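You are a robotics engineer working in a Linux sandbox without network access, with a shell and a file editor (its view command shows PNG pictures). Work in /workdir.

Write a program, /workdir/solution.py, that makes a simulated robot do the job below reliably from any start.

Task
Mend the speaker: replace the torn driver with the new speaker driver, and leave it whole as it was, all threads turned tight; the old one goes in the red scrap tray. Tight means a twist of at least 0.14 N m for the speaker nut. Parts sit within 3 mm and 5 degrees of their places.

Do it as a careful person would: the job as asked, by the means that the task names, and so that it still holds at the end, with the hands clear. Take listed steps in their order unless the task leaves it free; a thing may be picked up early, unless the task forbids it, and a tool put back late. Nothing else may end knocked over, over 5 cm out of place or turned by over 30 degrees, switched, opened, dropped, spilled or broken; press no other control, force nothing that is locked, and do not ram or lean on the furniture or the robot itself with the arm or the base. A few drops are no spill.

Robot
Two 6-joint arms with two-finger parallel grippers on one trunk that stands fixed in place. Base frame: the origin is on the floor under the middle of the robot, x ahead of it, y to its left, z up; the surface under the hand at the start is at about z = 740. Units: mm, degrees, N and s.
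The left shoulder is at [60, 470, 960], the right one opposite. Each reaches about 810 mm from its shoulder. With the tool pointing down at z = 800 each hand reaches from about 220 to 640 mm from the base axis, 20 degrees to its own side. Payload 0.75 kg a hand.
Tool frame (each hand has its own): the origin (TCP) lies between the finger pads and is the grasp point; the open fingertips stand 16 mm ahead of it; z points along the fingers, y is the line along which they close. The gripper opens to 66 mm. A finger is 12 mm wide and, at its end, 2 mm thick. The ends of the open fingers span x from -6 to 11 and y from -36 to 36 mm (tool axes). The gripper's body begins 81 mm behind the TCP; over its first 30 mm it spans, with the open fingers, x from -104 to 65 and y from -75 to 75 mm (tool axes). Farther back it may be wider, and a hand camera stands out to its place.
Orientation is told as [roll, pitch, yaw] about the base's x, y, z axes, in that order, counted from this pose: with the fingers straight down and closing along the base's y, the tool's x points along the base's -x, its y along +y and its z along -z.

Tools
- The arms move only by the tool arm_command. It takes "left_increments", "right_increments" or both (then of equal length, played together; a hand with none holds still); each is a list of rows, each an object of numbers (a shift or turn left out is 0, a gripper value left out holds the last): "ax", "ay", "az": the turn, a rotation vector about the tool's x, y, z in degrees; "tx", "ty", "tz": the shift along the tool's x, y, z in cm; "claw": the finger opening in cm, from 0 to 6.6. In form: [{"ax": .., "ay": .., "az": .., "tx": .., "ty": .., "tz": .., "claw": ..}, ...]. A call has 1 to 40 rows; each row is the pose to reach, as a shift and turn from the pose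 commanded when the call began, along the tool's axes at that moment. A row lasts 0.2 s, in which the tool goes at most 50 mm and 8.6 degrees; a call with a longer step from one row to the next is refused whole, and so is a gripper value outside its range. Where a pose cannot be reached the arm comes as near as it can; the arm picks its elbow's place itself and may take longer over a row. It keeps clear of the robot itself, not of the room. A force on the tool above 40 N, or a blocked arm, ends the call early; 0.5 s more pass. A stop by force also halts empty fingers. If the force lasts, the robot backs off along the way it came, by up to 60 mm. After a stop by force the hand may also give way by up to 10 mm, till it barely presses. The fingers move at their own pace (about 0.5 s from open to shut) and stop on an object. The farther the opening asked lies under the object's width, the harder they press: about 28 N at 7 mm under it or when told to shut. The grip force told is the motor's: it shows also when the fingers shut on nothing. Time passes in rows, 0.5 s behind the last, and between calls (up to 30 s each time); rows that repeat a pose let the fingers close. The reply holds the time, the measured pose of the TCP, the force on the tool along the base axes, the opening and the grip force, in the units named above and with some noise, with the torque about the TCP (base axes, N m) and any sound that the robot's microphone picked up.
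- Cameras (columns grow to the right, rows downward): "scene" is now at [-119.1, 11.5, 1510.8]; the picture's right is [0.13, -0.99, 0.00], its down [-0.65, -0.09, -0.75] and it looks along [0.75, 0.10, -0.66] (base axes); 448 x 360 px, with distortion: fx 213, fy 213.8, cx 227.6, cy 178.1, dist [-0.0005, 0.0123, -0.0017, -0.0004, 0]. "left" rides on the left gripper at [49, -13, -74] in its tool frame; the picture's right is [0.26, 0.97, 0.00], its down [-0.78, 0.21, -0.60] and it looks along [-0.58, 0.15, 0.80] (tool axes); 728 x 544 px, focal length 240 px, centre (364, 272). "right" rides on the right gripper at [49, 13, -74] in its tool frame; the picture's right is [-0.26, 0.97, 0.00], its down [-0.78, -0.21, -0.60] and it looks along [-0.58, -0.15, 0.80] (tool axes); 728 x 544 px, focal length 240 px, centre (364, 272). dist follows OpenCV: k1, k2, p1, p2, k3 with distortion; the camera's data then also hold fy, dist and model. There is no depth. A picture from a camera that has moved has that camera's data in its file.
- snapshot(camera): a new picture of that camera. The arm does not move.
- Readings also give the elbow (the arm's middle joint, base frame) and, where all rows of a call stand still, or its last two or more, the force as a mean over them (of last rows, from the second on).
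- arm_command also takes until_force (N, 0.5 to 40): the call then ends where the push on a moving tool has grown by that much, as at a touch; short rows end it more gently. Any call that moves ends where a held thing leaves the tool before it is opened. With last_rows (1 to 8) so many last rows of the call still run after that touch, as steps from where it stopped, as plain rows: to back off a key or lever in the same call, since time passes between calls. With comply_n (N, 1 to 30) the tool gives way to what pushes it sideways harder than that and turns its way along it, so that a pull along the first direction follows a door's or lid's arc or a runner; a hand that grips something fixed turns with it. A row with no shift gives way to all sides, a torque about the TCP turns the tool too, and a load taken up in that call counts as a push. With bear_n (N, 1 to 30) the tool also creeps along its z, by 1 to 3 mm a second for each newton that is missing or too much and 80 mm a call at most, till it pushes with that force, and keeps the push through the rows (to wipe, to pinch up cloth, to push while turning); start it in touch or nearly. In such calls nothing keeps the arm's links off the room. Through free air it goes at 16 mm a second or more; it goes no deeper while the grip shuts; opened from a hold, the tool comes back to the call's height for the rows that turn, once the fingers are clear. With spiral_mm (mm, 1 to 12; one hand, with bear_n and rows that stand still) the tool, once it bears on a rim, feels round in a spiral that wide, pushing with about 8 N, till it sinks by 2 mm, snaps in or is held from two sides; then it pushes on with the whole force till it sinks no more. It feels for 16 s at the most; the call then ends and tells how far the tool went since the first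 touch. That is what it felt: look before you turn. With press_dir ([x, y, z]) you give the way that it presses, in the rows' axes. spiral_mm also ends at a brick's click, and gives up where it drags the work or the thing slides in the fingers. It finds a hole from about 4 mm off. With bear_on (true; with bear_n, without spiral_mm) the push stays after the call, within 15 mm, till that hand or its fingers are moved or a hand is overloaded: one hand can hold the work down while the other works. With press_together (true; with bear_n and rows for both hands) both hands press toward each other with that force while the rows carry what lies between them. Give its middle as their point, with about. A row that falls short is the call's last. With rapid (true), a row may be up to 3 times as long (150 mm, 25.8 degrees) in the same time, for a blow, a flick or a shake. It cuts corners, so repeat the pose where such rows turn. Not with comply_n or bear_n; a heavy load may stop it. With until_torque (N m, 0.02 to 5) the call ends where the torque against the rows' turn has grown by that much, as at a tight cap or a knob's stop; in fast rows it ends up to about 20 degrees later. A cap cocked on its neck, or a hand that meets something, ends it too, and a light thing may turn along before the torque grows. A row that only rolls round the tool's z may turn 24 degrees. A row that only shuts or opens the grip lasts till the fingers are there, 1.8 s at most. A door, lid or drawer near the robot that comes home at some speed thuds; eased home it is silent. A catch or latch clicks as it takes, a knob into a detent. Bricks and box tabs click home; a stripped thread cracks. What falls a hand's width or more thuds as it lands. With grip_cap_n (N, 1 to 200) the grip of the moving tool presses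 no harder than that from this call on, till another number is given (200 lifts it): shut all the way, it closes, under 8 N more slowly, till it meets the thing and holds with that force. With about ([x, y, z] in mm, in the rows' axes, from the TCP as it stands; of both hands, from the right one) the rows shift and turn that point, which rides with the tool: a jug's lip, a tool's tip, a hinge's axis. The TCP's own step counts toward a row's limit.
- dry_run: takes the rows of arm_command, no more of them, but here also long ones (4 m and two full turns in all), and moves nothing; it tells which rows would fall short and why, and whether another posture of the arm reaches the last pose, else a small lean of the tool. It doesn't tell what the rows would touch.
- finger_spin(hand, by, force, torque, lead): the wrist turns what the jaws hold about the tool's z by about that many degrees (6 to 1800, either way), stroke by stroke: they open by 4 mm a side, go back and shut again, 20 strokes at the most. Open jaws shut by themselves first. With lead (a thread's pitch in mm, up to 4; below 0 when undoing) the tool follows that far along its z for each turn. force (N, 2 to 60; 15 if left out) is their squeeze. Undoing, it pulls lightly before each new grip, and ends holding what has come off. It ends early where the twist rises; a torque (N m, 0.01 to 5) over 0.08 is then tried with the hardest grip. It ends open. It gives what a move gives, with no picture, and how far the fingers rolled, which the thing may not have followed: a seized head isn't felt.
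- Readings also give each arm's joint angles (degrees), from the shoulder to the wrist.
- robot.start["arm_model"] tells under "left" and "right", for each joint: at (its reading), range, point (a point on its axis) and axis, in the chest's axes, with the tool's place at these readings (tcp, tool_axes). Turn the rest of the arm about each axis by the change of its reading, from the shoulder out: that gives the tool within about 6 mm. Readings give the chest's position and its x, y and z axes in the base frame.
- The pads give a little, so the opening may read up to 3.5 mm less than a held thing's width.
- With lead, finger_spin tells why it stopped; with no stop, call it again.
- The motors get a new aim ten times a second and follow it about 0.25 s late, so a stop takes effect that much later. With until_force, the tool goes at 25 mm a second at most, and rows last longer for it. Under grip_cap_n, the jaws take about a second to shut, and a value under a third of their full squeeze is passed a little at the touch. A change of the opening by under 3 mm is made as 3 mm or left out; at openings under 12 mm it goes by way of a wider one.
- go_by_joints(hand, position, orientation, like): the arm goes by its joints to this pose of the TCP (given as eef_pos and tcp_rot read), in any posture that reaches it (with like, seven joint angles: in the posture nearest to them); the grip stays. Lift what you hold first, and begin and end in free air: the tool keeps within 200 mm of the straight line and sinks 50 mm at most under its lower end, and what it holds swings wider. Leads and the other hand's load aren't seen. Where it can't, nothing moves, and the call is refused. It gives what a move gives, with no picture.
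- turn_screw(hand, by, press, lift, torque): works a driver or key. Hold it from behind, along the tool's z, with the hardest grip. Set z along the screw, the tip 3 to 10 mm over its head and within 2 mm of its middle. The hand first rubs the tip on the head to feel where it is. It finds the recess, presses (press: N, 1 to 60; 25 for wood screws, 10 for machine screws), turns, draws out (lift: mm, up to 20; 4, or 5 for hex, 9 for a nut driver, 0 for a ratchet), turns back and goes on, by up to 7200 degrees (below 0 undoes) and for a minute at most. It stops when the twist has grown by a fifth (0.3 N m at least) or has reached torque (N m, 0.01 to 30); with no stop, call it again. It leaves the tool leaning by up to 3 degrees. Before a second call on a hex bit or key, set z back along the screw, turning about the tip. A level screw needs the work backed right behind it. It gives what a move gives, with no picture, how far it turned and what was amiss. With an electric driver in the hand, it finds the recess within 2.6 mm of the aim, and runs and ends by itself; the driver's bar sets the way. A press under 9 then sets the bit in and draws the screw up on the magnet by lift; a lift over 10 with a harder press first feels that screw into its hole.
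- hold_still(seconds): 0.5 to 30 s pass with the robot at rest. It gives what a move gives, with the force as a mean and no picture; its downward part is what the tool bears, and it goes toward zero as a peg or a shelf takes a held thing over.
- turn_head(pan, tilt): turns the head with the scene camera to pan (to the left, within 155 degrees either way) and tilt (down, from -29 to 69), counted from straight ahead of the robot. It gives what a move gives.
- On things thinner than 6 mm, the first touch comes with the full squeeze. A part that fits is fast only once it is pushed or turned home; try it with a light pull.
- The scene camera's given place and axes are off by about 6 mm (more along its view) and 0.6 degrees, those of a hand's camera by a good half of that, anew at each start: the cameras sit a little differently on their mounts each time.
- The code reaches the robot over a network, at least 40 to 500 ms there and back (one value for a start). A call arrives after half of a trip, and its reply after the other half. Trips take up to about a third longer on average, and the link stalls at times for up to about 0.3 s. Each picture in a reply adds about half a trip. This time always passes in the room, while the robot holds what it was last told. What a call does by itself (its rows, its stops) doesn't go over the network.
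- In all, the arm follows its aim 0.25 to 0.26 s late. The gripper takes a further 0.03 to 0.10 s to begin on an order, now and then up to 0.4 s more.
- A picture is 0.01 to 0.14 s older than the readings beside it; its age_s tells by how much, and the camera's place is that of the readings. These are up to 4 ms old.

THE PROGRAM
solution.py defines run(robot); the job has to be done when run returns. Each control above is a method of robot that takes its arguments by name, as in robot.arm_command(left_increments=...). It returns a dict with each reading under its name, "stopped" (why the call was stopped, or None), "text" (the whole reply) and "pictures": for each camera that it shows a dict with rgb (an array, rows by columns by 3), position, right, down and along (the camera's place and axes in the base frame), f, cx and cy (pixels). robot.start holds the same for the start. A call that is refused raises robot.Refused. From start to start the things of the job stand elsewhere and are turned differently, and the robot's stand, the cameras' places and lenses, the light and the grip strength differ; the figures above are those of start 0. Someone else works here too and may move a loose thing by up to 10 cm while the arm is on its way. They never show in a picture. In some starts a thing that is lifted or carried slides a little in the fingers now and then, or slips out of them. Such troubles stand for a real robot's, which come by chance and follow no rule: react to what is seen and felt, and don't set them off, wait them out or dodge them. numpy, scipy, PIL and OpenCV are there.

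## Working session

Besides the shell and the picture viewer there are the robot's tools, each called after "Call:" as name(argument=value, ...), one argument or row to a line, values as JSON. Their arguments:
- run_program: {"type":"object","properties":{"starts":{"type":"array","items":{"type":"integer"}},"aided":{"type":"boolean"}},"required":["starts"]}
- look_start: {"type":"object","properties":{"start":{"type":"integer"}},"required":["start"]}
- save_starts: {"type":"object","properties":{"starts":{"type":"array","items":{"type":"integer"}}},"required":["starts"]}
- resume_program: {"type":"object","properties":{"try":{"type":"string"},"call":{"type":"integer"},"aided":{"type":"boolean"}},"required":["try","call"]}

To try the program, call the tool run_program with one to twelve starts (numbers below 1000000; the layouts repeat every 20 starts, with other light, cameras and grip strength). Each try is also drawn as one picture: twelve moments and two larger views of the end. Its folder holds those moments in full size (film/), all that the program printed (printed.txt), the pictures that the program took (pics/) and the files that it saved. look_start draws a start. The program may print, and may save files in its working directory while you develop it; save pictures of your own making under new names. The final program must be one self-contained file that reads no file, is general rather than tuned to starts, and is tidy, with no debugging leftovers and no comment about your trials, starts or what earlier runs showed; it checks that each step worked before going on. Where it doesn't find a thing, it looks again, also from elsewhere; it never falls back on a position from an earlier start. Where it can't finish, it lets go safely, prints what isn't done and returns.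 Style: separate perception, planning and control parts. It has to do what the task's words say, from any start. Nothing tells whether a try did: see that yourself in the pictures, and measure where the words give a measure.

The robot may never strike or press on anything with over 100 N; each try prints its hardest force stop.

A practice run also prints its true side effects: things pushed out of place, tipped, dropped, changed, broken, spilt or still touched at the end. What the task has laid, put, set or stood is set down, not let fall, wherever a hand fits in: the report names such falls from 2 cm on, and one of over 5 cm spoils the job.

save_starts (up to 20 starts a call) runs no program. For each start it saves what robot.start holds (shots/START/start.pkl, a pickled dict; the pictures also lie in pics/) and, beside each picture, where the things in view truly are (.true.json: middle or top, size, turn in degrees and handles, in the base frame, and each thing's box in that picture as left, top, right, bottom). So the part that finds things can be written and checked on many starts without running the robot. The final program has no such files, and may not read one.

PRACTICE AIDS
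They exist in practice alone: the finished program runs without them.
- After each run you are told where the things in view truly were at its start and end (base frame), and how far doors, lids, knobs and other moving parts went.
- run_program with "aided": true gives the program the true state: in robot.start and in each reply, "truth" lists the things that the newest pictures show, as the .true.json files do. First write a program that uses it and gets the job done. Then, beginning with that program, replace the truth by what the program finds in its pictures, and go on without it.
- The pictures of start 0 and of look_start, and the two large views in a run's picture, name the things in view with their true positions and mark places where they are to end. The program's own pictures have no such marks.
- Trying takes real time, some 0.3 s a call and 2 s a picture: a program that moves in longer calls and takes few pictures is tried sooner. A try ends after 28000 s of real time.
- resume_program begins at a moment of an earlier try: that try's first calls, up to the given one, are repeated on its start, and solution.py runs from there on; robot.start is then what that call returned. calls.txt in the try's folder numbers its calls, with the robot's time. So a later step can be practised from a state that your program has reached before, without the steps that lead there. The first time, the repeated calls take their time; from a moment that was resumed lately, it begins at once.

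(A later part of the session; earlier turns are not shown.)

View /workdir/runs/045_start201/film.png

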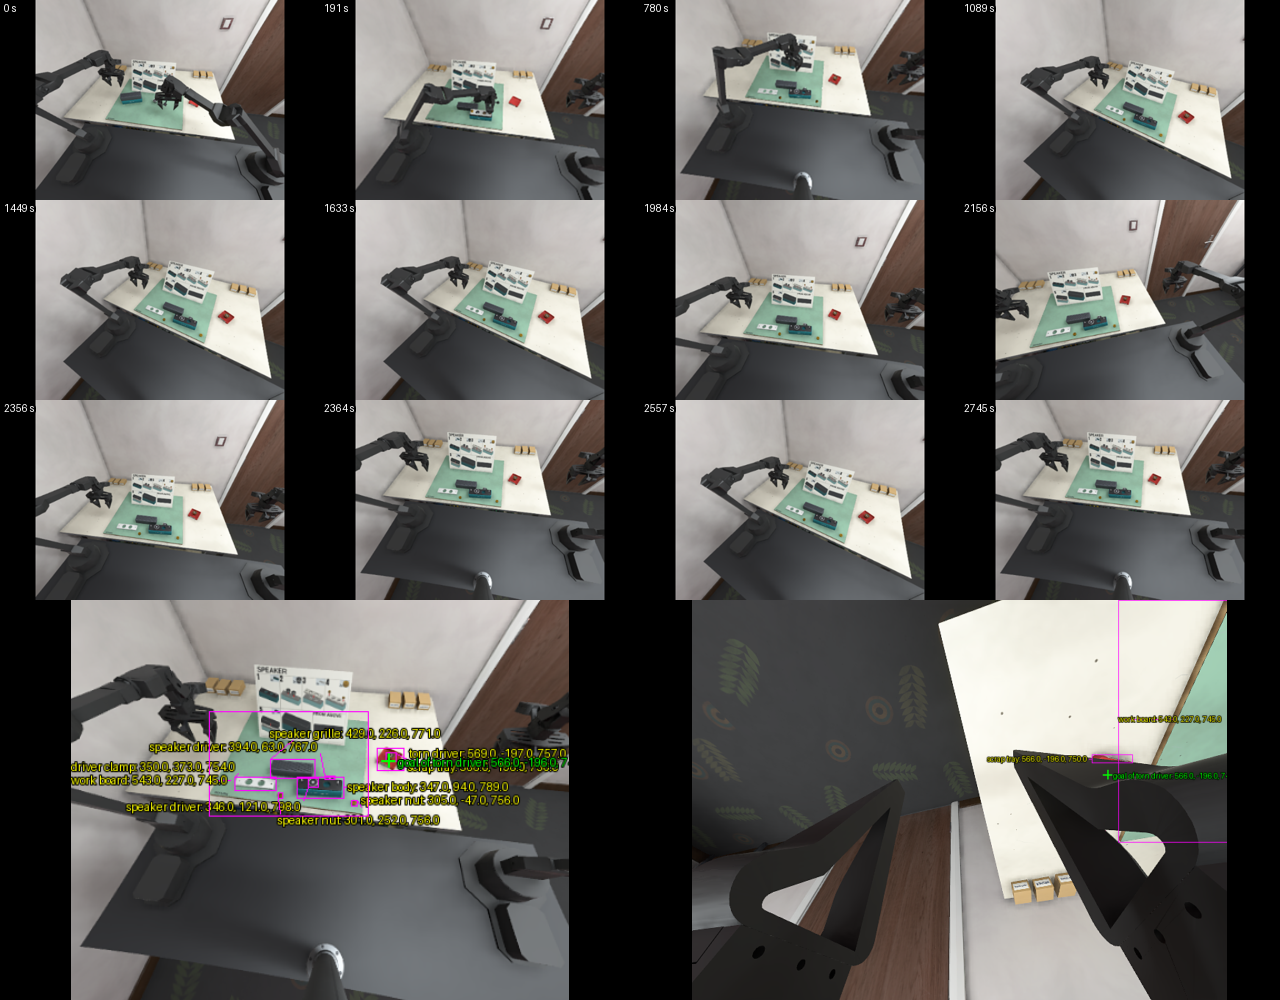

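```bash
cd /workdir; wc -l src/*; cat src/48_repair*
```

```text
    92 src/05_debug.py
   216 src/10_geometry.py
   110 src/20_camera.py
   218 src/22_parts.py
   119 src/23_kit.py
   217 src/24_fit.py
   104 src/26_survey.py
   147 src/28_sight.py
   343 src/30_plan.py
   280 src/40_control.py
   297 src/44_mechanic.py
   615 src/48_repair.py
  2758 total


# =============================================================================
# Control: the steps of the repair
# =============================================================================

STROKE = (-135.0, 135.0)        # the last joint's angles between which a nut is turned; rising undoes it
SNUG, TIGHT, AMPLE = 0.09, 0.15, 0.22   # twists, in N m, at which a nut has met the plate, is tight and is amply so
SHORT = 0.5                     # how far over the plate brisk turning ends
HOP = 8.0                       # how far the open fingers rise off the plate before they turn back
FEELING = 5.0                   # the push with which a part feels for its seat
STRAY = [40, 55, 9, 9, 9, 18]   # how far the speaker may shift and turn from the work place
NUDGES = np.array([(0, 0), (1, 0), (-1, 0), (0, 1), (0, -1)])


class Repair(Mechanic):
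    """Each step brings the speaker one stage on, checks that, and may be called again after a trouble."""

    def __init__(self, robot):
        super().__init__(robot)
        self.home = self.work = None
        self.on_bench = False       # is the speaker to stay at the work place?
        self.leads = {}             # how far each kind of spin has to aim off
        self.drags = []             # the twists read while the nuts turned freely
        self.peaks = {nut: [] for nut in self.kit.nuts}     # the greatest twist of each go at tightening a nut

    def take_stock(self):
        kit = self.kit
        wanted = ((kit.speaker, BOARD), (kit.spare, BOARD), (kit.tray, TABLE))
        for hand in self.hands:
            self.park(hand)
        view = self.sight.overview()
        for thing, level in wanted:
            self.sight.spot(view, thing, level)
        for thing, level in wanted[:2]:
            self.locate(thing, level)
        self.bench = Bench(view, kit)
        self.work = self.bench.work_place()

    def bring_spare(self, blocked=()):
        """Moves the new driver if it lies on these footprints or, if there is room for it nearer, too far off."""
        spare = self.kit.spare
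        if spare.pose is None or touches(spare, blocked) or not can_take(self.kit, self.left, spare, spare.pose):
            plan = plan_handing(self.bench, self.hands, spare, self.left, (spare.pose or self.work).p[:2], blocked)
            if plan:
                self.shift(plan[0], spare, plan[1])
        if spare.pose is None or touches(spare, blocked):
            raise Trouble("the new driver is in the way")

    def carry_speaker(self, target):
        speaker = self.kit.speaker
        able = (hand for hand in self.hands if hand.held is speaker
                or hand.partner.held is not speaker and can_put(self.kit, hand, speaker, target))
        hand = next(able, None)
        if hand is None:
            raise Trouble("the speaker is out of reach")
        self.shift(hand, speaker, target)
        hand.move(hand.within_reach(hand.pose.raised(50)))
        self.check(hand, speaker)

    def bring_speaker(self):
        speaker = self.kit.speaker
        if speaker.pose:
            self.survey.face(speaker, self.work.yaw)
            self.home = self.home or speaker.pose
            self.bring_spare(work_footprints(self.kit, self.work))
        self.carry_speaker(self.work)
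        self.on_bench = True

    def speaker_astray(self):
        pose = self.kit.speaker.pose
        return pose is None or (np.abs(self.work.step_to(pose)) > STRAY).any() or not self.bench.bears(pose)

    def keep_speaker(self):
        """Brings the speaker back to the work place if it has strayed from there."""
        speaker = self.kit.speaker
        if self.work and speaker.pose is None and not any(hand.held is speaker for hand in self.hands):
            self.locate(speaker)
        if self.on_bench and self.speaker_astray():
            if speaker.pose:
                self.lay_down(work_footprints(self.kit, self.work))
            self.work = self.bench.work_place(self.kit.footprints(speaker))
            self.carry_speaker(self.work)

    def make_way(self, thing):
        """Moves what stands next to a thing that the fingers cannot get round, and finds the thing again."""
        kit = self.kit
        other, room = neighbour(kit, thing), berth(thing, kit.where(thing))
        if other is kit.speaker and self.on_bench:
            self.work = self.bench.work_place(kit.footprints(other) + room, lambda pose: can_work(kit, self.left, pose))
            self.carry_speaker(self.work)
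        elif other and other is not kit.speaker:
            self.hand_on(other, self.left, other.pose.p[:2], room)
        if thing.perch or thing.fallen:
            self.search(thing, kit.where(thing))
        else:
            self.locate(thing, thing.pose.p[2])

    def return_speaker(self):
        self.on_bench = False
        self.carry_speaker(self.home)

    def set_aside(self, part, offset):
        """Puts a part that has come off on a free place, near one given in the speaker's frame."""
        if part.perch or any(hand.held is part for hand in self.hands):
            self.hand_on(part, self.left, self.kit.speaker.pose.apply([*offset, 0])[:2])

    def remove_grille(self):
        if self.kit.grille.seated:
            self.pull_grille()
        self.set_aside(self.kit.grille, (0, -110))

    def pull_grille(self):
        """The right hand holds the speaker down by its end, while the left pulls harder and harder."""
        kit, left, right = self.kit, self.left, self.right
        holding, pulling = tool_pose((-48, 0, 29), 0, 55), grip_pose(kit.grille, 0, -22)
        before = holding @ Pose((0, 0, -80))
        if not self.glance(right, kit.speaker):
            raise Strayed(kit.speaker)
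        self.hover(left, kit.grille, pulling)
        self.cross(right, kit.speaker.pose @ tool_pose((-165, 0, 135), 0, 45), OPEN)
        self.check(right, kit.speaker)
        right.move(kit.speaker.pose @ before)
        self.survey.distrust(right)
        self.check(right, kit.speaker)
        right.settle(kit.speaker.pose @ before)
        try:
            right.reach(kit.speaker.pose @ holding, pace=10.0)
            right.grip(0)
            right.bear(-8.0)
            if abs(right.opening - kit.speaker.width) > 4:
                raise Trouble("the fingers did not get the speaker")
            self.survey.loosen(kit.speaker, 4.0)
            self.aim(left, kit.grille, pulling)
            self.close_on(left, kit.grille, pulling)
            start = left.pose
            for pull in np.arange(5.0, 34.0, 2.0):
                if -right.lift < min(pull + 2, 24) and right.force[2] < 28:
                    right.bear(max(right.lift - 6, -25))
                left.bear(pull, 2)
                if not self.link.latched or left.pose.p[2] > start.p[2] + 9:
                    break
            else:
                self.let_go(left, kit.grille)
                raise Trouble("the grille did not come off")
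            kit.set_seated(kit.grille, False)
            self.link.latched = False
            left.lift = kit.grille.weight
            left.glide(start.raised(52), 8.0)
            self.sight.inspect(left, self.sight.view(left))
        finally:
            right.bear(0.0)
            right.grip(OPEN)
            right.reach(kit.speaker.pose @ before, kit.speaker.pose @ before.shifted((-40, 0, 40)), pace=15.0)
            self.survey.loosen(kit.speaker, 3.0)
        self.park(right)

    def nut_grip(self, nut):
        """The tool's pose round a nut on its stud, with the fingertips clear of the plate."""
        return (self.kit.where(nut) @ grip_pose(nut)).raised(max(1.5 - nut.proud, 0.0))

    def nut_centre(self, nut):
        """Where the pads belong on the nut that is between them."""
        return np.r_[self.left.pads[:2], self.nut_grip(nut).p[2]]

    def overshoot(self, nut):
        """How far the pads stand above their place on the nut."""
        return self.left.pads[2] - self.nut_centre(nut)[2]

    def check_pinch(self, nut, highest=5.0):
        if not (-3 < self.left.opening - nut.width < 3 and -5 < self.overshoot(nut) < highest):
            self.leave_nut(nut)
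            self.confirm(nut)
            raise Trouble("the fingers did not hold the nut")

    def whirl(self, kind, centre, angle, **options):
        """Spins the tool round a point, aiming off by what spins of this kind have missed it by."""
        hand, lead = self.left, self.leads.get(kind, np.zeros(3))
        free = hand.spin(centre + lead, angle, **options)
        if free:
            self.leads[kind] = np.clip(lead + 0.6 * (centre - hand.pads) * [1, 1, hand.opening > 30], -7, 7)
        return free

    def regrip(self, nut, angle):
        """Takes a new grip on a nut, with the last joint at this angle.

        A grip across the last one brings the nut to the middle of the pads.
        """
        hand, centre = self.left, self.nut_centre(nut)
        hand.lift = 0.0
        rising = hand.led([hand.over(centre + UP * HOP * share, hand.q[5]) for share in (0.5, 1.0)])
        hand.send([hand.over(centre, hand.q[5])] * 2 + rising, nut.width + 22)
        for hop in (HOP, 0.0, 0.0):
            self.whirl((nut, "open", round((angle - hand.q[5]) / 200)), centre, angle, hop=hop)
            note("   XERR", (hand.pose.local(centre) - [PAD, 0, 0]).round(1))  # DBG
            if (np.abs(hand.pose.local(centre) - [PAD, 0, 0]) < [1.8, 4.0, 2.5]).all():
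                break
        hand.grip(0)
        self.check_pinch(nut)

    def turn_nut(self, nut, by, pace=None, rest=0, **options):
        """Turns the gripped nut out (or in) by this many degrees, briskly or at a pace; False if it grew stiff."""
        hand, start, centre = self.left, self.left.q[5], self.nut_centre(nut)
        hand.lift = -3.0 if pace else -2.0 * (by < 0)
        free = (hand.roll(centre, start + by, pace, rest, **options) if pace else
                self.whirl((nut, "shut", round(by / 200)), centre, start + by, **options))
        nut.proud = float(np.clip(nut.proud + PITCH * (hand.q[5] - start) / 360, 0.0, THREAD))
        note("   proud", round(nut.proud, 2), "twist", round(hand.twist, 2))  # DBG
        return free

    def screw(self, nut, by, pace=None, **options):
        """The same, making sure that the fingers still hold the nut."""
        free = self.turn_nut(nut, by, pace, **options)
        self.check_pinch(nut, 20.0 if by > 0 else 5.0)      # a nut that comes free rises with the hand
        return free

    def pinch_nut(self, nut):
        """Lowers the fingers round a nut on its stud and grips it twice, crosswise."""
        hand = self.left
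        self.hover(hand, nut, grip_pose(nut))
        hand.glide(self.nut_grip(nut), 4.0, 8)
        hand.grip(0)
        self.check_pinch(nut)
        self.regrip(nut, hand.q[5] - np.copysign(90, hand.q[5]))

    def follow_nut(self, nut):
        """The speaker has gone along with the gripped nut, and may have turned round it."""
        speaker, centre = self.kit.speaker, self.nut_centre(nut)
        shift = (centre - self.kit.where(nut).p) * [1, 1, 0]
        speaker.pose = speaker.pose.shifted(shift)
        self.survey.swing(speaker, centre, 8.0)
        self.survey.loosen(speaker, max(2.0, 0.6 * np.linalg.norm(shift)))

    def leave_nut(self, nut):
        self.follow_nut(nut)
        self.let_go(self.left, nut)
        if not self.glance(self.left, self.kit.speaker, 110.0):
            raise Strayed(self.kit.speaker)

    def comes_up(self):
        """Tries with a light pull whether the gripped nut is free; if not, the hand eases off again."""
        hand, start = self.left, self.left.pose
        for lift in (4.0, 6.5):
            hand.glide(start, lift=lift)
            rise, pull = hand.pose.p[2] - start.p[2], -hand.force[2]
            note("PULL", round(rise, 1), hand.force)  # DBG
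            if rise > max(2.2, 1.7 * pull - 1.2):
                return True
            if pull > 2.6:
                break
        hand.glide(start, calming=6, lift=0.0)
        return False

    def take_nut(self, nut):
        self.follow_nut(nut)
        self.left.held, self.left.hold = nut, grip_pose(nut).inverse()
        self.take_up(self.left, 22.0)

    def undo_nut(self, nut):
        """A nut that has left its thread may bind on the stud, so the turning ends soon after that."""
        stroke = STROKE[1] - STROKE[0]
        self.pinch_nut(nut)
        self.screw(nut, np.clip(STROKE[1] - self.left.q[5], 30, 90), 6.0)
        for _ in range(16):
            remaining = (THREAD + 0.25 - nut.proud) * 360 / PITCH
            self.regrip(nut, STROKE[0])
            if remaining > stroke:
                self.screw(nut, stroke)
                if self.overshoot(nut) > 4 and self.comes_up():
                    return self.take_nut(nut)
                continue
            for by in (remaining, stroke - remaining):
                self.screw(nut, by, until_torque=SNUG + 0.03)
                if self.comes_up():
                    return self.take_nut(nut)
        self.leave_nut(nut)
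        raise Trouble("a nut did not come free")

    def remove_nut(self, nut):
        if nut.seated:
            self.undo_nut(nut)
            self.check(self.left, self.kit.speaker)
        self.set_aside(nut, (nut.seat.p[0], 88))

    def remove_plate(self):
        plate = self.kit.plate
        if plate.seated:
            self.pick(Carry(self.left, plate, grip_pose(plate), None))
        self.set_aside(plate, (200, -60))

    def find_torn(self):
        kit, hand = self.kit, self.left
        for x, rise in ((-20, 130), (0, 110), (-40, 150), (20, 120)):
            self.travel(hand, kit.speaker.pose @ tool_pose((x, 0, rise)), OPEN)
            view = self.sight.view(hand)
            well = self.sight.observe(hand, view, kit.speaker) and self.sight.torn_well(hand, view)
            if well:
                return kit.set_well(well)
        raise Trouble("the torn driver was not found")

    def scrap_torn(self):
        kit, hand = self.kit, self.right
        if not hand.held:
            self.locate(kit.tray, TABLE)
        self.fetch(hand, kit.torn, kit.tray.pose.raised(TRAY_FLOOR))
        self.survey.loosen(kit.tray, 2.0)
        self.travel(hand, kit.tray.pose.raised(TRAY_FLOOR + 90) @ hand.hold.inverse())
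        self.check(hand, kit.tray)
        self.put(hand, kit.tray.pose.raised(TRAY_FLOOR))
        hand.move(hand.within_reach(hand.pose.raised(45)), opening=OPEN)
        self.check(hand, kit.torn)
        if np.linalg.norm((kit.torn.pose.p - kit.tray.pose.p)[:2]) > 25:
            raise Trouble("the torn driver does not lie in the tray")

    def align(self, part, rise):
        """Looks at the speaker and the held part together; returns the tool's pose with the part seated."""
        kit, hand = self.kit, self.left

        def goal():
            return kit.speaker.pose @ part.seat.raised(part.proud) @ hand.hold.inverse()

        self.survey.loosen(kit.speaker, 1.0)
        side = np.copysign(1, kit.speaker.pose.local(hand.pose.p)[1])
        flank = kit.speaker.half[1] + part.half[1]
        asides = (0, 0) if part.round else side * (flank + np.array((23, 5) if side > 0 else (48, 20)))
        for second, aside in enumerate(asides):
            spot = hand.within_reach(goal().raised(rise).shifted(kit.speaker.pose.R[:, 1] * aside))
            if np.linalg.norm(spot.p - hand.pose.p) < 45 and hand.pose.p[2] > spot.p[2] - 6:
                hand.move(spot)
            else:
                self.travel(hand, spot)
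            if second or part.round:
                hand.glide(spot, 8.0)
            view = self.sight.view(hand)
            if self.sight.inspect(hand, view) and hand.overlap < 3.5 and not part.round:
                self.lay_down()
                raise Trouble(f"the {part.name} has slid to the fingertips")
            if not self.sight.observe(hand, view, kit.speaker) and not second:
                raise Strayed(kit.speaker)
        return goal()

    def lean_on(self, part, goal, ledge, nudge):
        """Brings the held part to just over a ledge, nudged aside, and lets it bear down there."""
        self.left.lift = part.weight
        self.left.glide(goal.shifted(self.kit.speaker.pose.R @ [*nudge, ledge + 1]), 2.5, 6, part.weight - FEELING)
        note("STAGE", ledge, nudge, goal.step_to(self.left.pose).round(1), self.left.force, truth_now(self, part))  # DBG

    def feel_in(self, part, goal, ledge):
        """Presses the held part on a ledge over its seat, here and round about, till it sinks past it."""
        for nudge in NUDGES:
            self.lean_on(part, goal, ledge, 2.0 * nudge)
            if self.left.pose.p[2] < goal.p[2] + ledge - min(3.0, 0.55 * ledge):
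                return True
        return False

    def bed(self, part, goal):
        """Takes the held part the rest of its way; the grille is pressed, here and round about, till it snaps in."""
        if part is not self.kit.grille:
            self.left.glide(goal, 2.5, 6)
            return True
        for nudge in NUDGES:
            self.lean_on(part, goal, DECK - SEAM, 3.0 * nudge)
            if self.press_home(self.left):
                return True
        return False

    def insert(self, part, ledges):
        """Lowers the held part onto its seat; ledges are the heights over it at which it may catch."""
        hand = self.left
        clear = max(ledges[0], STUD_TOP - part.seat.p[2] - part.proud) + 8
        for _ in range(3):
            goal = self.align(part, clear)
            if not part.round:
                hand.move(hand.pose.raised(12), goal.raised(clear + 12), goal.raised(clear), pace=20.0)
            hand.settle(goal.raised(ledges[0] + 6))
            if all(self.feel_in(part, goal, ledge) for ledge in ledges) and self.bed(part, goal):
                return
            hand.lift = part.weight
            hand.glide(goal.raised(clear), 4.0, 8)
        self.lay_down()
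        part.fallen = True
        raise Trouble(f"the {part.name} did not go onto its seat")

    def fit(self, part, ledges):
        """Takes a part from the board and lowers it into its place in the speaker."""
        self.fetch(self.left, part, self.kit.speaker.pose @ part.seat.raised(part.proud), True)
        self.insert(part, ledges)

    def leave(self, part):
        self.kit.set_seated(part, True)
        self.survey.loosen(self.kit.speaker, 1.5)
        self.let_go(self.left, part)

    def confirm(self, part):
        """Looks whether a part sits in its place in the speaker."""
        kit, hand, seat = self.kit, self.left, self.kit.where(part)
        for rise, back in ((30, 0), (55, -25))[::-1 if part in kit.nuts else 1]:
            self.travel(hand, seat @ grip_pose(part).shifted((back, 0, rise)), OPEN)
            view = self.sight.view(hand)
            pose = self.sight.observe(hand, view, kit.speaker) and self.sight.lodged(hand, view, part, kit.speaker)
            if pose:
                kit.lodge(part, kit.speaker, pose)
                break
        else:
            self.search(part, seat)
        if not part.seated:
            raise Trouble(f"the {part.name} does not sit in its place")

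    def fit_spare(self):
        spare = self.kit.spare
        if not spare.seated:
            self.fit(spare, (DECK - DRIVER_SEAT, 6))
            self.leave(spare)
        self.confirm(spare)

    def fit_plate(self):
        plate = self.kit.plate
        if not plate.seated:
            self.fit(plate, (STUD_TOP - PLATE_SEAT, 6))
            self.leave(plate)
        self.confirm(plate)

    def start_nut(self, nut):
        """Sets a nut on its stud and turns it in till it holds."""
        hand = self.left
        nut.proud = THREAD
        self.fit(nut, (STUD_TOP - NUT_SEAT - THREAD,))
        start = hand.q[5]
        hand.lift = -2.0
        hand.spin(hand.pads, STROKE[0])
        if self.comes_up():
            raise Trouble("a nut did not catch its thread")
        self.kit.set_seated(nut, True)
        nut.proud -= PITCH * (start - STROKE[0]) / 360
        hand.held = None

    def run_down(self, nut):
        """Turns a nut in briskly, till it stands just short of the plate."""
        self.pinch_nut(nut) if nut.seated else self.start_nut(nut)
        for _ in range(14):
            if nut.proud < SHORT + 0.05:
                break
            self.regrip(nut, STROKE[1])
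            if self.screw(nut, max(STROKE[0] - STROKE[1], (SHORT - nut.proud) * 360 / PITCH), until_torque=SNUG + 0.03):
                self.drags.append(self.left.twist)
            elif nut.proud < SHORT + 1:
                break

    def place_nut(self, nut):
        """The plate would tip under one nut alone, so the first one is left just short of it."""
        self.run_down(nut)
        self.leave_nut(nut)

    def wring(self, nut):
        """Turns the gripped nut on in small steps, reading the twist after each; returns the greatest.

        The pads roll round a nut that stands fast; the opening narrows as they come to their edge.
        """
        hand, narrowest = self.left, self.left.opening - 0.9
        drag, twists, peak, stiff = np.clip(np.median(self.drags or [0.08]), 0.04, 0.14), [], 0.0, 0
        while peak < AMPLE and stiff < 11 and hand.q[5] > STROKE[0] - 20 and hand.opening > narrowest:
            self.turn_nut(nut, -5.0, 3.0, 4)
            twists.append(hand.twist - drag)
            peak = max(peak, sum(twists[-3:]) / 3)
            stiff += peak > SNUG
            if len(twists) > 7 and peak < SNUG / 2:
                break
        note("WRING", round(drag, 3), np.round(twists, 2), round(peak, 3))  # DBG
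        return peak

    def is_tight(self, nut):
        """The twist reads roughly and the fingers slip at times, so it takes several stiff goes to be sure."""
        peaks = np.array(self.peaks[nut] + [0.0])
        return peaks.max() >= TIGHT and np.clip(peaks - 0.11, 0.0, 0.1).sum() >= 0.17

    def tighten_nut(self, nut):
        if not self.is_tight(nut):
            self.run_down(nut)
            for _ in range(10):
                self.regrip(nut, STROKE[1])
                stiff = not self.screw(nut, -190, 6.0, until_torque=SNUG)
                centre = self.left.pads
                if stiff:
                    self.peaks[nut].append(self.wring(nut))
                self.follow_nut(nut)
                if self.is_tight(nut) or self.speaker_astray():
                    break
                if np.linalg.norm((self.left.pads - centre)[:2]) > 4:
                    self.leave_nut(nut)
                    self.pinch_nut(nut)
            if max(self.peaks[nut] + [0.0]) < SNUG and self.comes_up():
                self.take_nut(nut)
            else:
                self.leave_nut(nut)
        if not self.is_tight(nut):
            raise Trouble("a nut did not grow tight")
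        print(f"A nut is turned tight with {max(self.peaks[nut]):.2f} N m.")

    def press_home(self, hand):
        """Pushes harder and harder; tells whether the grille has snapped in."""
        start = hand.pose
        for push in np.arange(6.0, 36.0, 2.0):
            if self.link.latched or hand.force[2] > 34.5 or hand.pose.p[2] < start.p[2] - 9:
                break
            hand.bear(-push, 2)
        hand.bear(0.0)
        return self.link.latched

    def latch_grille(self):
        """If the grille sits loose on the speaker, presses on it with the fingertips."""
        if self.link.latched:
            return
        speaker = self.kit.speaker
        carry = next(filter(None, (plan_carry(self.kit, hand, speaker, speaker.pose) for hand in self.hands)), None)
        if carry is None:
            raise Trouble("the speaker is out of reach")
        hand = carry.hand
        self.hover(hand, speaker, carry.grip)
        hand.grip(20.0)
        top = (speaker.pose @ carry.grip).raised(speaker.height - speaker.tip_z)
        hand.glide(top, 2.5, 6, -FEELING)
        self.press_home(hand)
        hand.reach(hand.within_reach(top.raised(25)))
        if not self.link.latched:
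            raise Trouble("the grille did not snap in")

    def fit_grille(self):
        grille = self.kit.grille
        if grille.seated and not self.link.latched:
            self.pick(Carry(self.left, grille, grip_pose(grille), None))
        if not grille.seated:
            self.fit(grille, (STUD_TOP - SEAM, NUT_SEAT - SEAM, PLATE_SEAT - SEAM))
            self.leave(grille)
        self.confirm(grille)

    def stand_back(self):
        for hand in self.hands:
            self.park(hand)

    def recover(self, trouble):
        """Makes the hands and the notes on the things fit for another go at a step."""
        self.free_hands()
        if isinstance(trouble, Slipped):
            self.search(trouble.thing, trouble.place)
        elif isinstance(trouble, Strayed):
            self.locate(trouble.thing, trouble.thing.pose.p[2])
        elif isinstance(trouble, Hemmed) and (trouble.thing.pose or trouble.thing.perch):
            self.make_way(trouble.thing)

    def give_up(self):
        """Sets down what the hands hold and draws them back, as far as that can be done."""
        for action in (self.free_hands, self.lay_down, self.stand_back):
            try:
                action()
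            except Exception as trouble:
                print(f"While letting go, {trouble}.")


def steps(repair):
    first, second = repair.kit.nuts
    return [("finding the speaker and the new driver", repair.take_stock),
            ("bringing the speaker within reach of both hands", repair.bring_speaker),
            ("taking the grille off", repair.remove_grille),
            ("bringing the new driver within reach", repair.bring_spare),
            ("taking the first nut off", lambda: repair.remove_nut(first)),
            ("taking the second nut off", lambda: repair.remove_nut(second)),
            ("taking the clamp plate off", repair.remove_plate),
            ("finding the torn driver", repair.find_torn),
            ("putting the torn driver in the scrap tray", repair.scrap_torn),
            ("fitting the new driver", repair.fit_spare),
            ("fitting the clamp plate", repair.fit_plate),
            ("screwing the first nut on", lambda: repair.place_nut(first)),
            ("screwing the second nut on and tight", lambda: repair.tighten_nut(second)),
            ("screwing the first nut tight", lambda: repair.tighten_nut(first)),
            ("pressing the grille on", repair.fit_grille),
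            ("putting the speaker back", repair.return_speaker),
            ("making sure that the grille is latched", repair.latch_grille),
            ("drawing the hands back", repair.stand_back)]


def attempt(repair, name, step, tries=12):
    """Does a step, again after each trouble; tells whether it worked."""
    trouble = None
    for _ in range(tries):
        try:
            if trouble:
                repair.recover(trouble)
            repair.keep_speaker()
            step()
            return True
        except Exception as caught:     # whatever went wrong, the hands must still let go safely
            trouble = caught
            print(f"While {name}, {trouble}.")
            note("TROUBLE", caught, "" if isinstance(caught, Trouble) else traceback.format_exc())  # DBG
    return False


def run(robot):
    robot = Counted(robot)  # DBG
    repair = Repair(robot)
    first, repair = restore(robot, repair)  # DBG
    todo, undone = steps(repair), []
    for index, (name, step) in enumerate(todo):
        if not checkpoint(index, first, name, repair):  # DBG
            continue  # DBG
        if not attempt(repair, name, step):
            repair.give_up()
            undone.append(name)
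            if step != repair.scrap_torn or repair.kit.torn.seated:     # the rest needs only the empty well
                undone += [later for later, _ in todo[index + 1:]]
                break
    if undone:
        print(f"Not done: {'; '.join(undone)}.")
    else:
        print("The speaker is mended and the torn driver lies in the scrap tray.")
```

```bash
cd /workdir; cat src/44_mechanic*
```

```text
# =============================================================================
# Control: finding, taking and setting down
# =============================================================================

PARKING = {"left": tool_pose((340, 470, 1000)), "right": tool_pose((340, -470, 1000))}
HEAD_TURNS = [(8, 41), (-12, 46), (28, 46), (8, 58)]
TOUR = {"left": [(x, y) for x in (300, 440, 560) for y in (420, 150)],
        "right": [(x, y) for x in (300, 440, 560) for y in (-340, -110)]}


class Mechanic:
    """The two hands, guided by the cameras."""

    def __init__(self, robot):
        self.link, self.kit = Link(robot), Kit()
        self.left, self.right = self.hands = [Hand(self.link, side) for side in ("left", "right")]
        self.left.partner, self.right.partner = self.right, self.left
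        self.survey = Survey(self.hands, self.kit.things)
        self.sight = Sight(self.link, self.survey, self.kit)
        self.bench = None

    def nearest(self, point):
        return min(self.hands, key=lambda hand: np.linalg.norm(point - hand.chain.shoulder))

    def cross(self, hand, goal, opening=None):
        """Goes to a pose, over the things that stand in the way."""
        start = hand.pose
        floor = BOARD if hand.held is self.kit.speaker else BOARD + DRIVER_HEIGHT
        height = max(floor, skyline(self.kit, start.p, goal.p)) + max(hand.hang(start), hand.hang(goal)) + hand.leeway
        rise, descent = ([pose.raised(height - pose.p[2])] * int(pose.p[2] < height - 2) for pose in (start, goal))
        corners = rise + gateway(self.kit, hand, start, goal, height) + descent
        direct = np.linalg.norm((goal.p - start.p)[:2]) < 6 and start.R[:, 2] @ goal.R[:, 2] > 0.9
        hand.move(*([] if direct else map(hand.within_reach, corners)), goal, opening=opening)

    def park(self, hand):
        if np.linalg.norm(hand.pose.p - PARKING[hand.side].p) > 40:
            self.cross(hand, PARKING[hand.side])

    def travel(self, hand, goal, opening=None):
        """Goes to a pose, with the other hand out of the way."""
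        self.park(hand.partner)
        self.cross(hand, goal, opening)

    def glance(self, hand, thing, rise=160.0, spin=0.0, radius=150.0):
        """Looks for a thing from high over its place."""
        middle = thing.pose.p + UP * thing.height / 2
        self.travel(hand, viewpoint(hand, middle, rise, spin), None if hand.held else OPEN)
        return self.sight.look(hand, thing, radius)

    def find_near(self, thing):
        """Looks for a thing round its last place, from several sides; tells whether it was found."""
        hand, last = self.nearest(thing.pose.p), thing.pose
        for rise, spin in ((160, 0), (200, 90), (200, -90)):
            self.survey.place(thing, last, 30.0)
            if self.glance(hand, thing, rise, spin):
                return True
            thing.fallen = True
        return False

    def find_anywhere(self, thing, level):
        """Looks for a thing in the scene camera's pictures, then on a tour with the hands."""
        for pan, tilt in HEAD_TURNS if thing.width > 30 else ():
            for hand in self.hands:
                self.park(hand)
            self.link.call("turn_head", pan=pan, tilt=tilt)
            if self.sight.spot(self.sight.overview(), thing, level) and self.glance(self.nearest(thing.pose.p), thing):
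                return
        for hand in self.hands:
            for x, y in TOUR[hand.side]:
                self.survey.place(thing, Pose.level((x, y, level), 90.0), 30.0)
                if self.glance(hand, thing, 200.0, radius=200.0):
                    return
        thing.pose = None
        raise Trouble(f"the {thing.name} was not found")

    def locate(self, thing, level=BOARD):
        """Finds a thing afresh."""
        if thing.pose is None or not self.find_near(thing):
            self.find_anywhere(thing, level)

    def look_on(self, hand, base, thing, anywhere=False):
        """Looks from where the hand is for a thing on a base; notes how it lies there, and tells whether it does."""
        view = self.sight.view(hand)
        self.sight.observe(hand, view, base, 0)
        pose = self.sight.lodged(hand, view, thing, base, anywhere)
        if pose:
            self.kit.lodge(thing, base, pose)
        return bool(pose)

    def find_perched(self, thing, place):
        """Looks for a fallen thing on the speaker or the grille, if these stand near; tells whether it was found."""
        for base in self.kit.bases(thing, place.p):
            self.survey.loosen(base, 3.0)
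            for spot in lookouts(self.left, base, thing):
                self.travel(self.left, spot, OPEN)
                if self.look_on(self.left, base, thing, anywhere=True):
                    return True
        return False

    def search(self, thing, place):
        """Finds a thing that has got away at this place: on another thing or round about."""
        kit = self.kit
        thing.shape, thing.fallen = thing.shapes[0], True
        kit.set_seated(thing, False)
        if self.find_perched(thing, place):
            if thing is not kit.plate or not on_edge(kit.where(thing)):
                return
            place = self.lay_flat(thing)
        level = self.bench.level(place.p)
        self.survey.place(thing, Pose.level([*place.p[:2], level], place.yaw), 30.0)
        if not self.find_near(thing):
            if not thing.round and neighbour(kit, thing):       # it may lean on that
                raise Hemmed(thing)
            self.find_anywhere(thing, level)

    def lay_flat(self, plate):
        """Draws a plate that stands on edge away from its prop and lets it down; returns about where."""
        plan = plan_flattening(self.kit, self.hands, plate)
        if plan is None:
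            raise Hemmed(plate)
        hand, grip, clear = plan
        opening = 2 * WELL_X - 4
        self.travel(hand, self.kit.where(plate) @ grip @ Pose((0, 0, -70)), opening)
        self.look_on(hand, plate.base, plate)
        tool = self.kit.where(plate) @ grip
        hand.settle(tool @ Pose((0, 0, -20)))
        hand.glide(tool, 2.5, 6)
        hand.grip(0)
        hand.reach(clear, pace=6.0)
        hand.grip(opening)
        hand.reach(clear.raised(45), pace=10.0)
        self.kit.set_seated(plate, False)
        return clear.spun(90)

    def check(self, hand, thing):
        """Looks at a thing from where the hand is; breaks off the step unless it shows, lying as was thought."""
        shape = thing.shape
        if not self.sight.look(hand, thing):
            raise Strayed(thing)
        if thing.shape is not shape:
            raise Trouble(f"the {thing.name} lies on another side")

    def hover(self, hand, thing, grip):
        """Brings the open fingers over a thing, to right above this grip on it."""
        anchor, planned = self.kit.anchor(thing), self.kit.where(thing) @ grip
        back = 0 if anchor.round else 30 * unit(planned.R[:, 0] * [1, 1, 0])
        self.survey.loosen(anchor, 1.0)
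        self.travel(hand, hand.within_reach(planned.raised(headroom(thing, grip) + 50).shifted(back)), OPEN)
        self.check(hand, anchor)
        if np.abs(planned.step_to(self.kit.where(thing) @ grip)).max() > 35:
            raise Trouble(f"the {anchor.name} has been moved")
        hand.move((self.kit.where(thing) @ grip).raised(headroom(thing, grip)), opening=opening_for(thing))
        self.aim(hand, thing, grip)

    def aim(self, hand, thing, grip):
        """Looks at a thing from just over it and corrects the hand, till it stands right above this grip."""
        anchor = self.kit.anchor(thing)
        for _ in range(3):
            planned = self.kit.where(thing) @ grip
            self.check(hand, anchor)
            goal = self.kit.where(thing) @ grip
            change = np.abs(planned.step_to(goal)).max()
            if change < 6:
                return hand.settle(goal.raised(headroom(thing, grip)))
            if change > 35:
                break
            hand.move(goal.raised(headroom(thing, grip)))
        raise Trouble(f"the {anchor.name} does not keep its place")

    def close_on(self, hand, thing, grip):
        """Lowers the hovering hand and shuts the fingers on a thing."""
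        place, depth = self.kit.where(thing), thing.brim - thing.tip_z
        if thing.brim < thing.height:
            hand.settle((place @ grip).raised(depth + 8))
        if depth > 12:      # no quivering till the fingertips are past the brim
            astride = (place @ grip).raised(depth - 13)
            hand.reach(astride, pace=6.0)
            note("    ASTRIDE", astride.step_to(hand.pose).round(1), (hand.pose.local(astride.p)).round(1))  # DBG
            if hand.pose.p[2] > astride.p[2] + 8:
                raise Trouble(f"a finger has come down on the {thing.name}")
        hand.settle(place @ grip, 2.5, 5.0)
        hand.grip(0)
        if not -5 < hand.opening - thing.width < 3:
            self.let_go(hand, thing)
            raise Slipped(thing, place) if thing.perch else Trouble(f"the fingers did not get the {thing.name}")
        hand.held, hand.hold = thing, gripped_pose(thing, hand.pose.inverse() @ place)

    def let_go(self, hand, thing):
        """Opens the fingers and draws them clear of a thing."""
        hand.held, hand.lift = None, 0.0
        hand.send([hand.q] * 2, opening_for(thing))
        clear = hand.pose @ Pose((0, 0, -45)) if thing.fallen else hand.pose.raised(thing.height - thing.tip_z + 14)
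        hand.reach(clear, pace=10.0)

    def take_up(self, hand, rise):
        """Looks how the gripped thing lies in the fingers, and lifts it off its place."""
        thing, start = hand.held, hand.pose
        self.sight.inspect(hand, self.sight.view(hand), standing=True)
        if thing.pose is None:
            self.survey.loosen(self.kit.anchor(thing), 1.5)
            self.kit.set_seated(thing, False)
        else:
            thing.pose, thing.fallen = None, bool(thing.swing)
        hand.lift = thing.weight
        hand.glide(hand.within_reach(start.raised(rise)), 4.0)
        if hand.pose.p[2] < start.p[2] + rise / 2:
            raise Trouble(f"the {thing.name} did not come up")

    def pick(self, carry):
        hand, thing = carry.hand, carry.thing
        self.hover(hand, thing, carry.grip)
        self.close_on(hand, thing, carry.grip)
        hand.hold = hand.hold @ Pose.level((0, 0, 0), -carry.spin)
        self.take_up(hand, 14.0 if thing.pose else 26.0)

    def put(self, hand, target, swung=None):
        """Sets the held thing down at a target; one that is swung there ends in its next shape at that other pose."""
        thing = hand.held
        self.travel(hand, (target @ hand.hold.inverse()).raised(hand.leeway))
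        self.sight.inspect(hand, self.sight.view(hand))
        goal = target @ hand.hold.inverse()
        hand.reach(goal.raised(max(target.p[2] + FINGERTIP - goal.p[2], 0.0) - 4), pace=4.0)
        hand.bear(-1.5)
        if swung:
            thing.shape = thing.then
            self.survey.place(thing, swung, 15.0)
        else:
            self.survey.place(thing, Pose.level([*(hand.pose @ hand.hold).p[:2], target.p[2]], target.yaw), 2.0, hand)
        self.let_go(hand, thing)

    def shift(self, hand, thing, target):
        """Takes a thing to a target with this hand."""
        if hand.held is not thing:
            self.pick(plan_carry(self.kit, hand, thing, target))
        self.put(hand, target)

    def hand_on(self, thing, taker, near, footprints=()):
        """Puts a thing on a free place near a point, where the taker can pick it up."""
        plan = plan_handing(self.bench, self.hands, thing, taker, near, footprints)
        if plan is None:
            raise Hemmed(thing)
        self.shift(plan[0], thing, plan[1])

    def stand_up(self, thing):
        """Brings a tipped thing back onto its foot, swing by swing; moves it first where there is no room for one."""
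        self.lay_down()
        for _ in range(7):
            plan = plan_swing(self.bench, self.hands, thing)
            if plan:
                carry, place = plan
                self.pick(carry)
                self.put(carry.hand, carry.target, place)
                self.locate(thing)
            else:
                self.hand_on(thing, self.nearest(thing.pose.p), thing.pose.p[:2])
            if not thing.swing:
                return
        raise Trouble(f"the {thing.name} could not be stood up")

    def fetch(self, hand, thing, target, into_speaker=False):
        """Gets a thing into a hand, gripped so that it can go to a target; first moves it within reach if need be."""
        if thing not in (hand.held, hand.partner.held) and self.kit.where(thing) is None:
            self.locate(thing)
        if thing.swing:
            self.stand_up(thing)
        if hand.held is thing:
            return
        if hand.partner.held is thing or plan_carry(self.kit, hand, thing, target, into_speaker) is None:
            self.hand_on(thing, hand, RELAY_PLACE)
        carry = plan_carry(self.kit, hand, thing, target, into_speaker)
        if carry is None:
            raise Hemmed(thing)
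        self.pick(carry)

    def free_hands(self):
        """After a trouble, eases both hands off whatever they touch; loose things stay in the fingers."""
        for hand in self.hands:
            if hand.held and hand.held.seated:
                hand.held = None
            hand.lift = hand.held.weight if hand.held else 0.0
            clear = 105 if hand.held is None else 20 if hand.held is self.kit.speaker else STUD_TOP + 8
            if hand.pose.p[2] - hand.hang(hand.pose) < BOARD + clear:
                opening = hand.opening + 16 if hand.opening > 8 else 13.0      # shut fingers may stand inside a part
                hand.send([hand.q + hand.sag(hand.q)] * 2, None if hand.held else opening)
                hand.move(hand.within_reach(hand.pose.raised(30)), pace=15.0)

    def lay_down(self, footprints=()):
        """Puts whatever the hands hold on free places nearby."""
        for hand in self.hands:
            if hand.held:
                place = self.bench.place(hand.held, hand.pose.p[:2], footprints=footprints,
                                         usable=lambda pose: can_put(self.kit, hand, hand.held, pose))
                if place is None:
                    raise Trouble(f"there is no place within reach for the {hand.held.name}")
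                self.put(hand, place)
```

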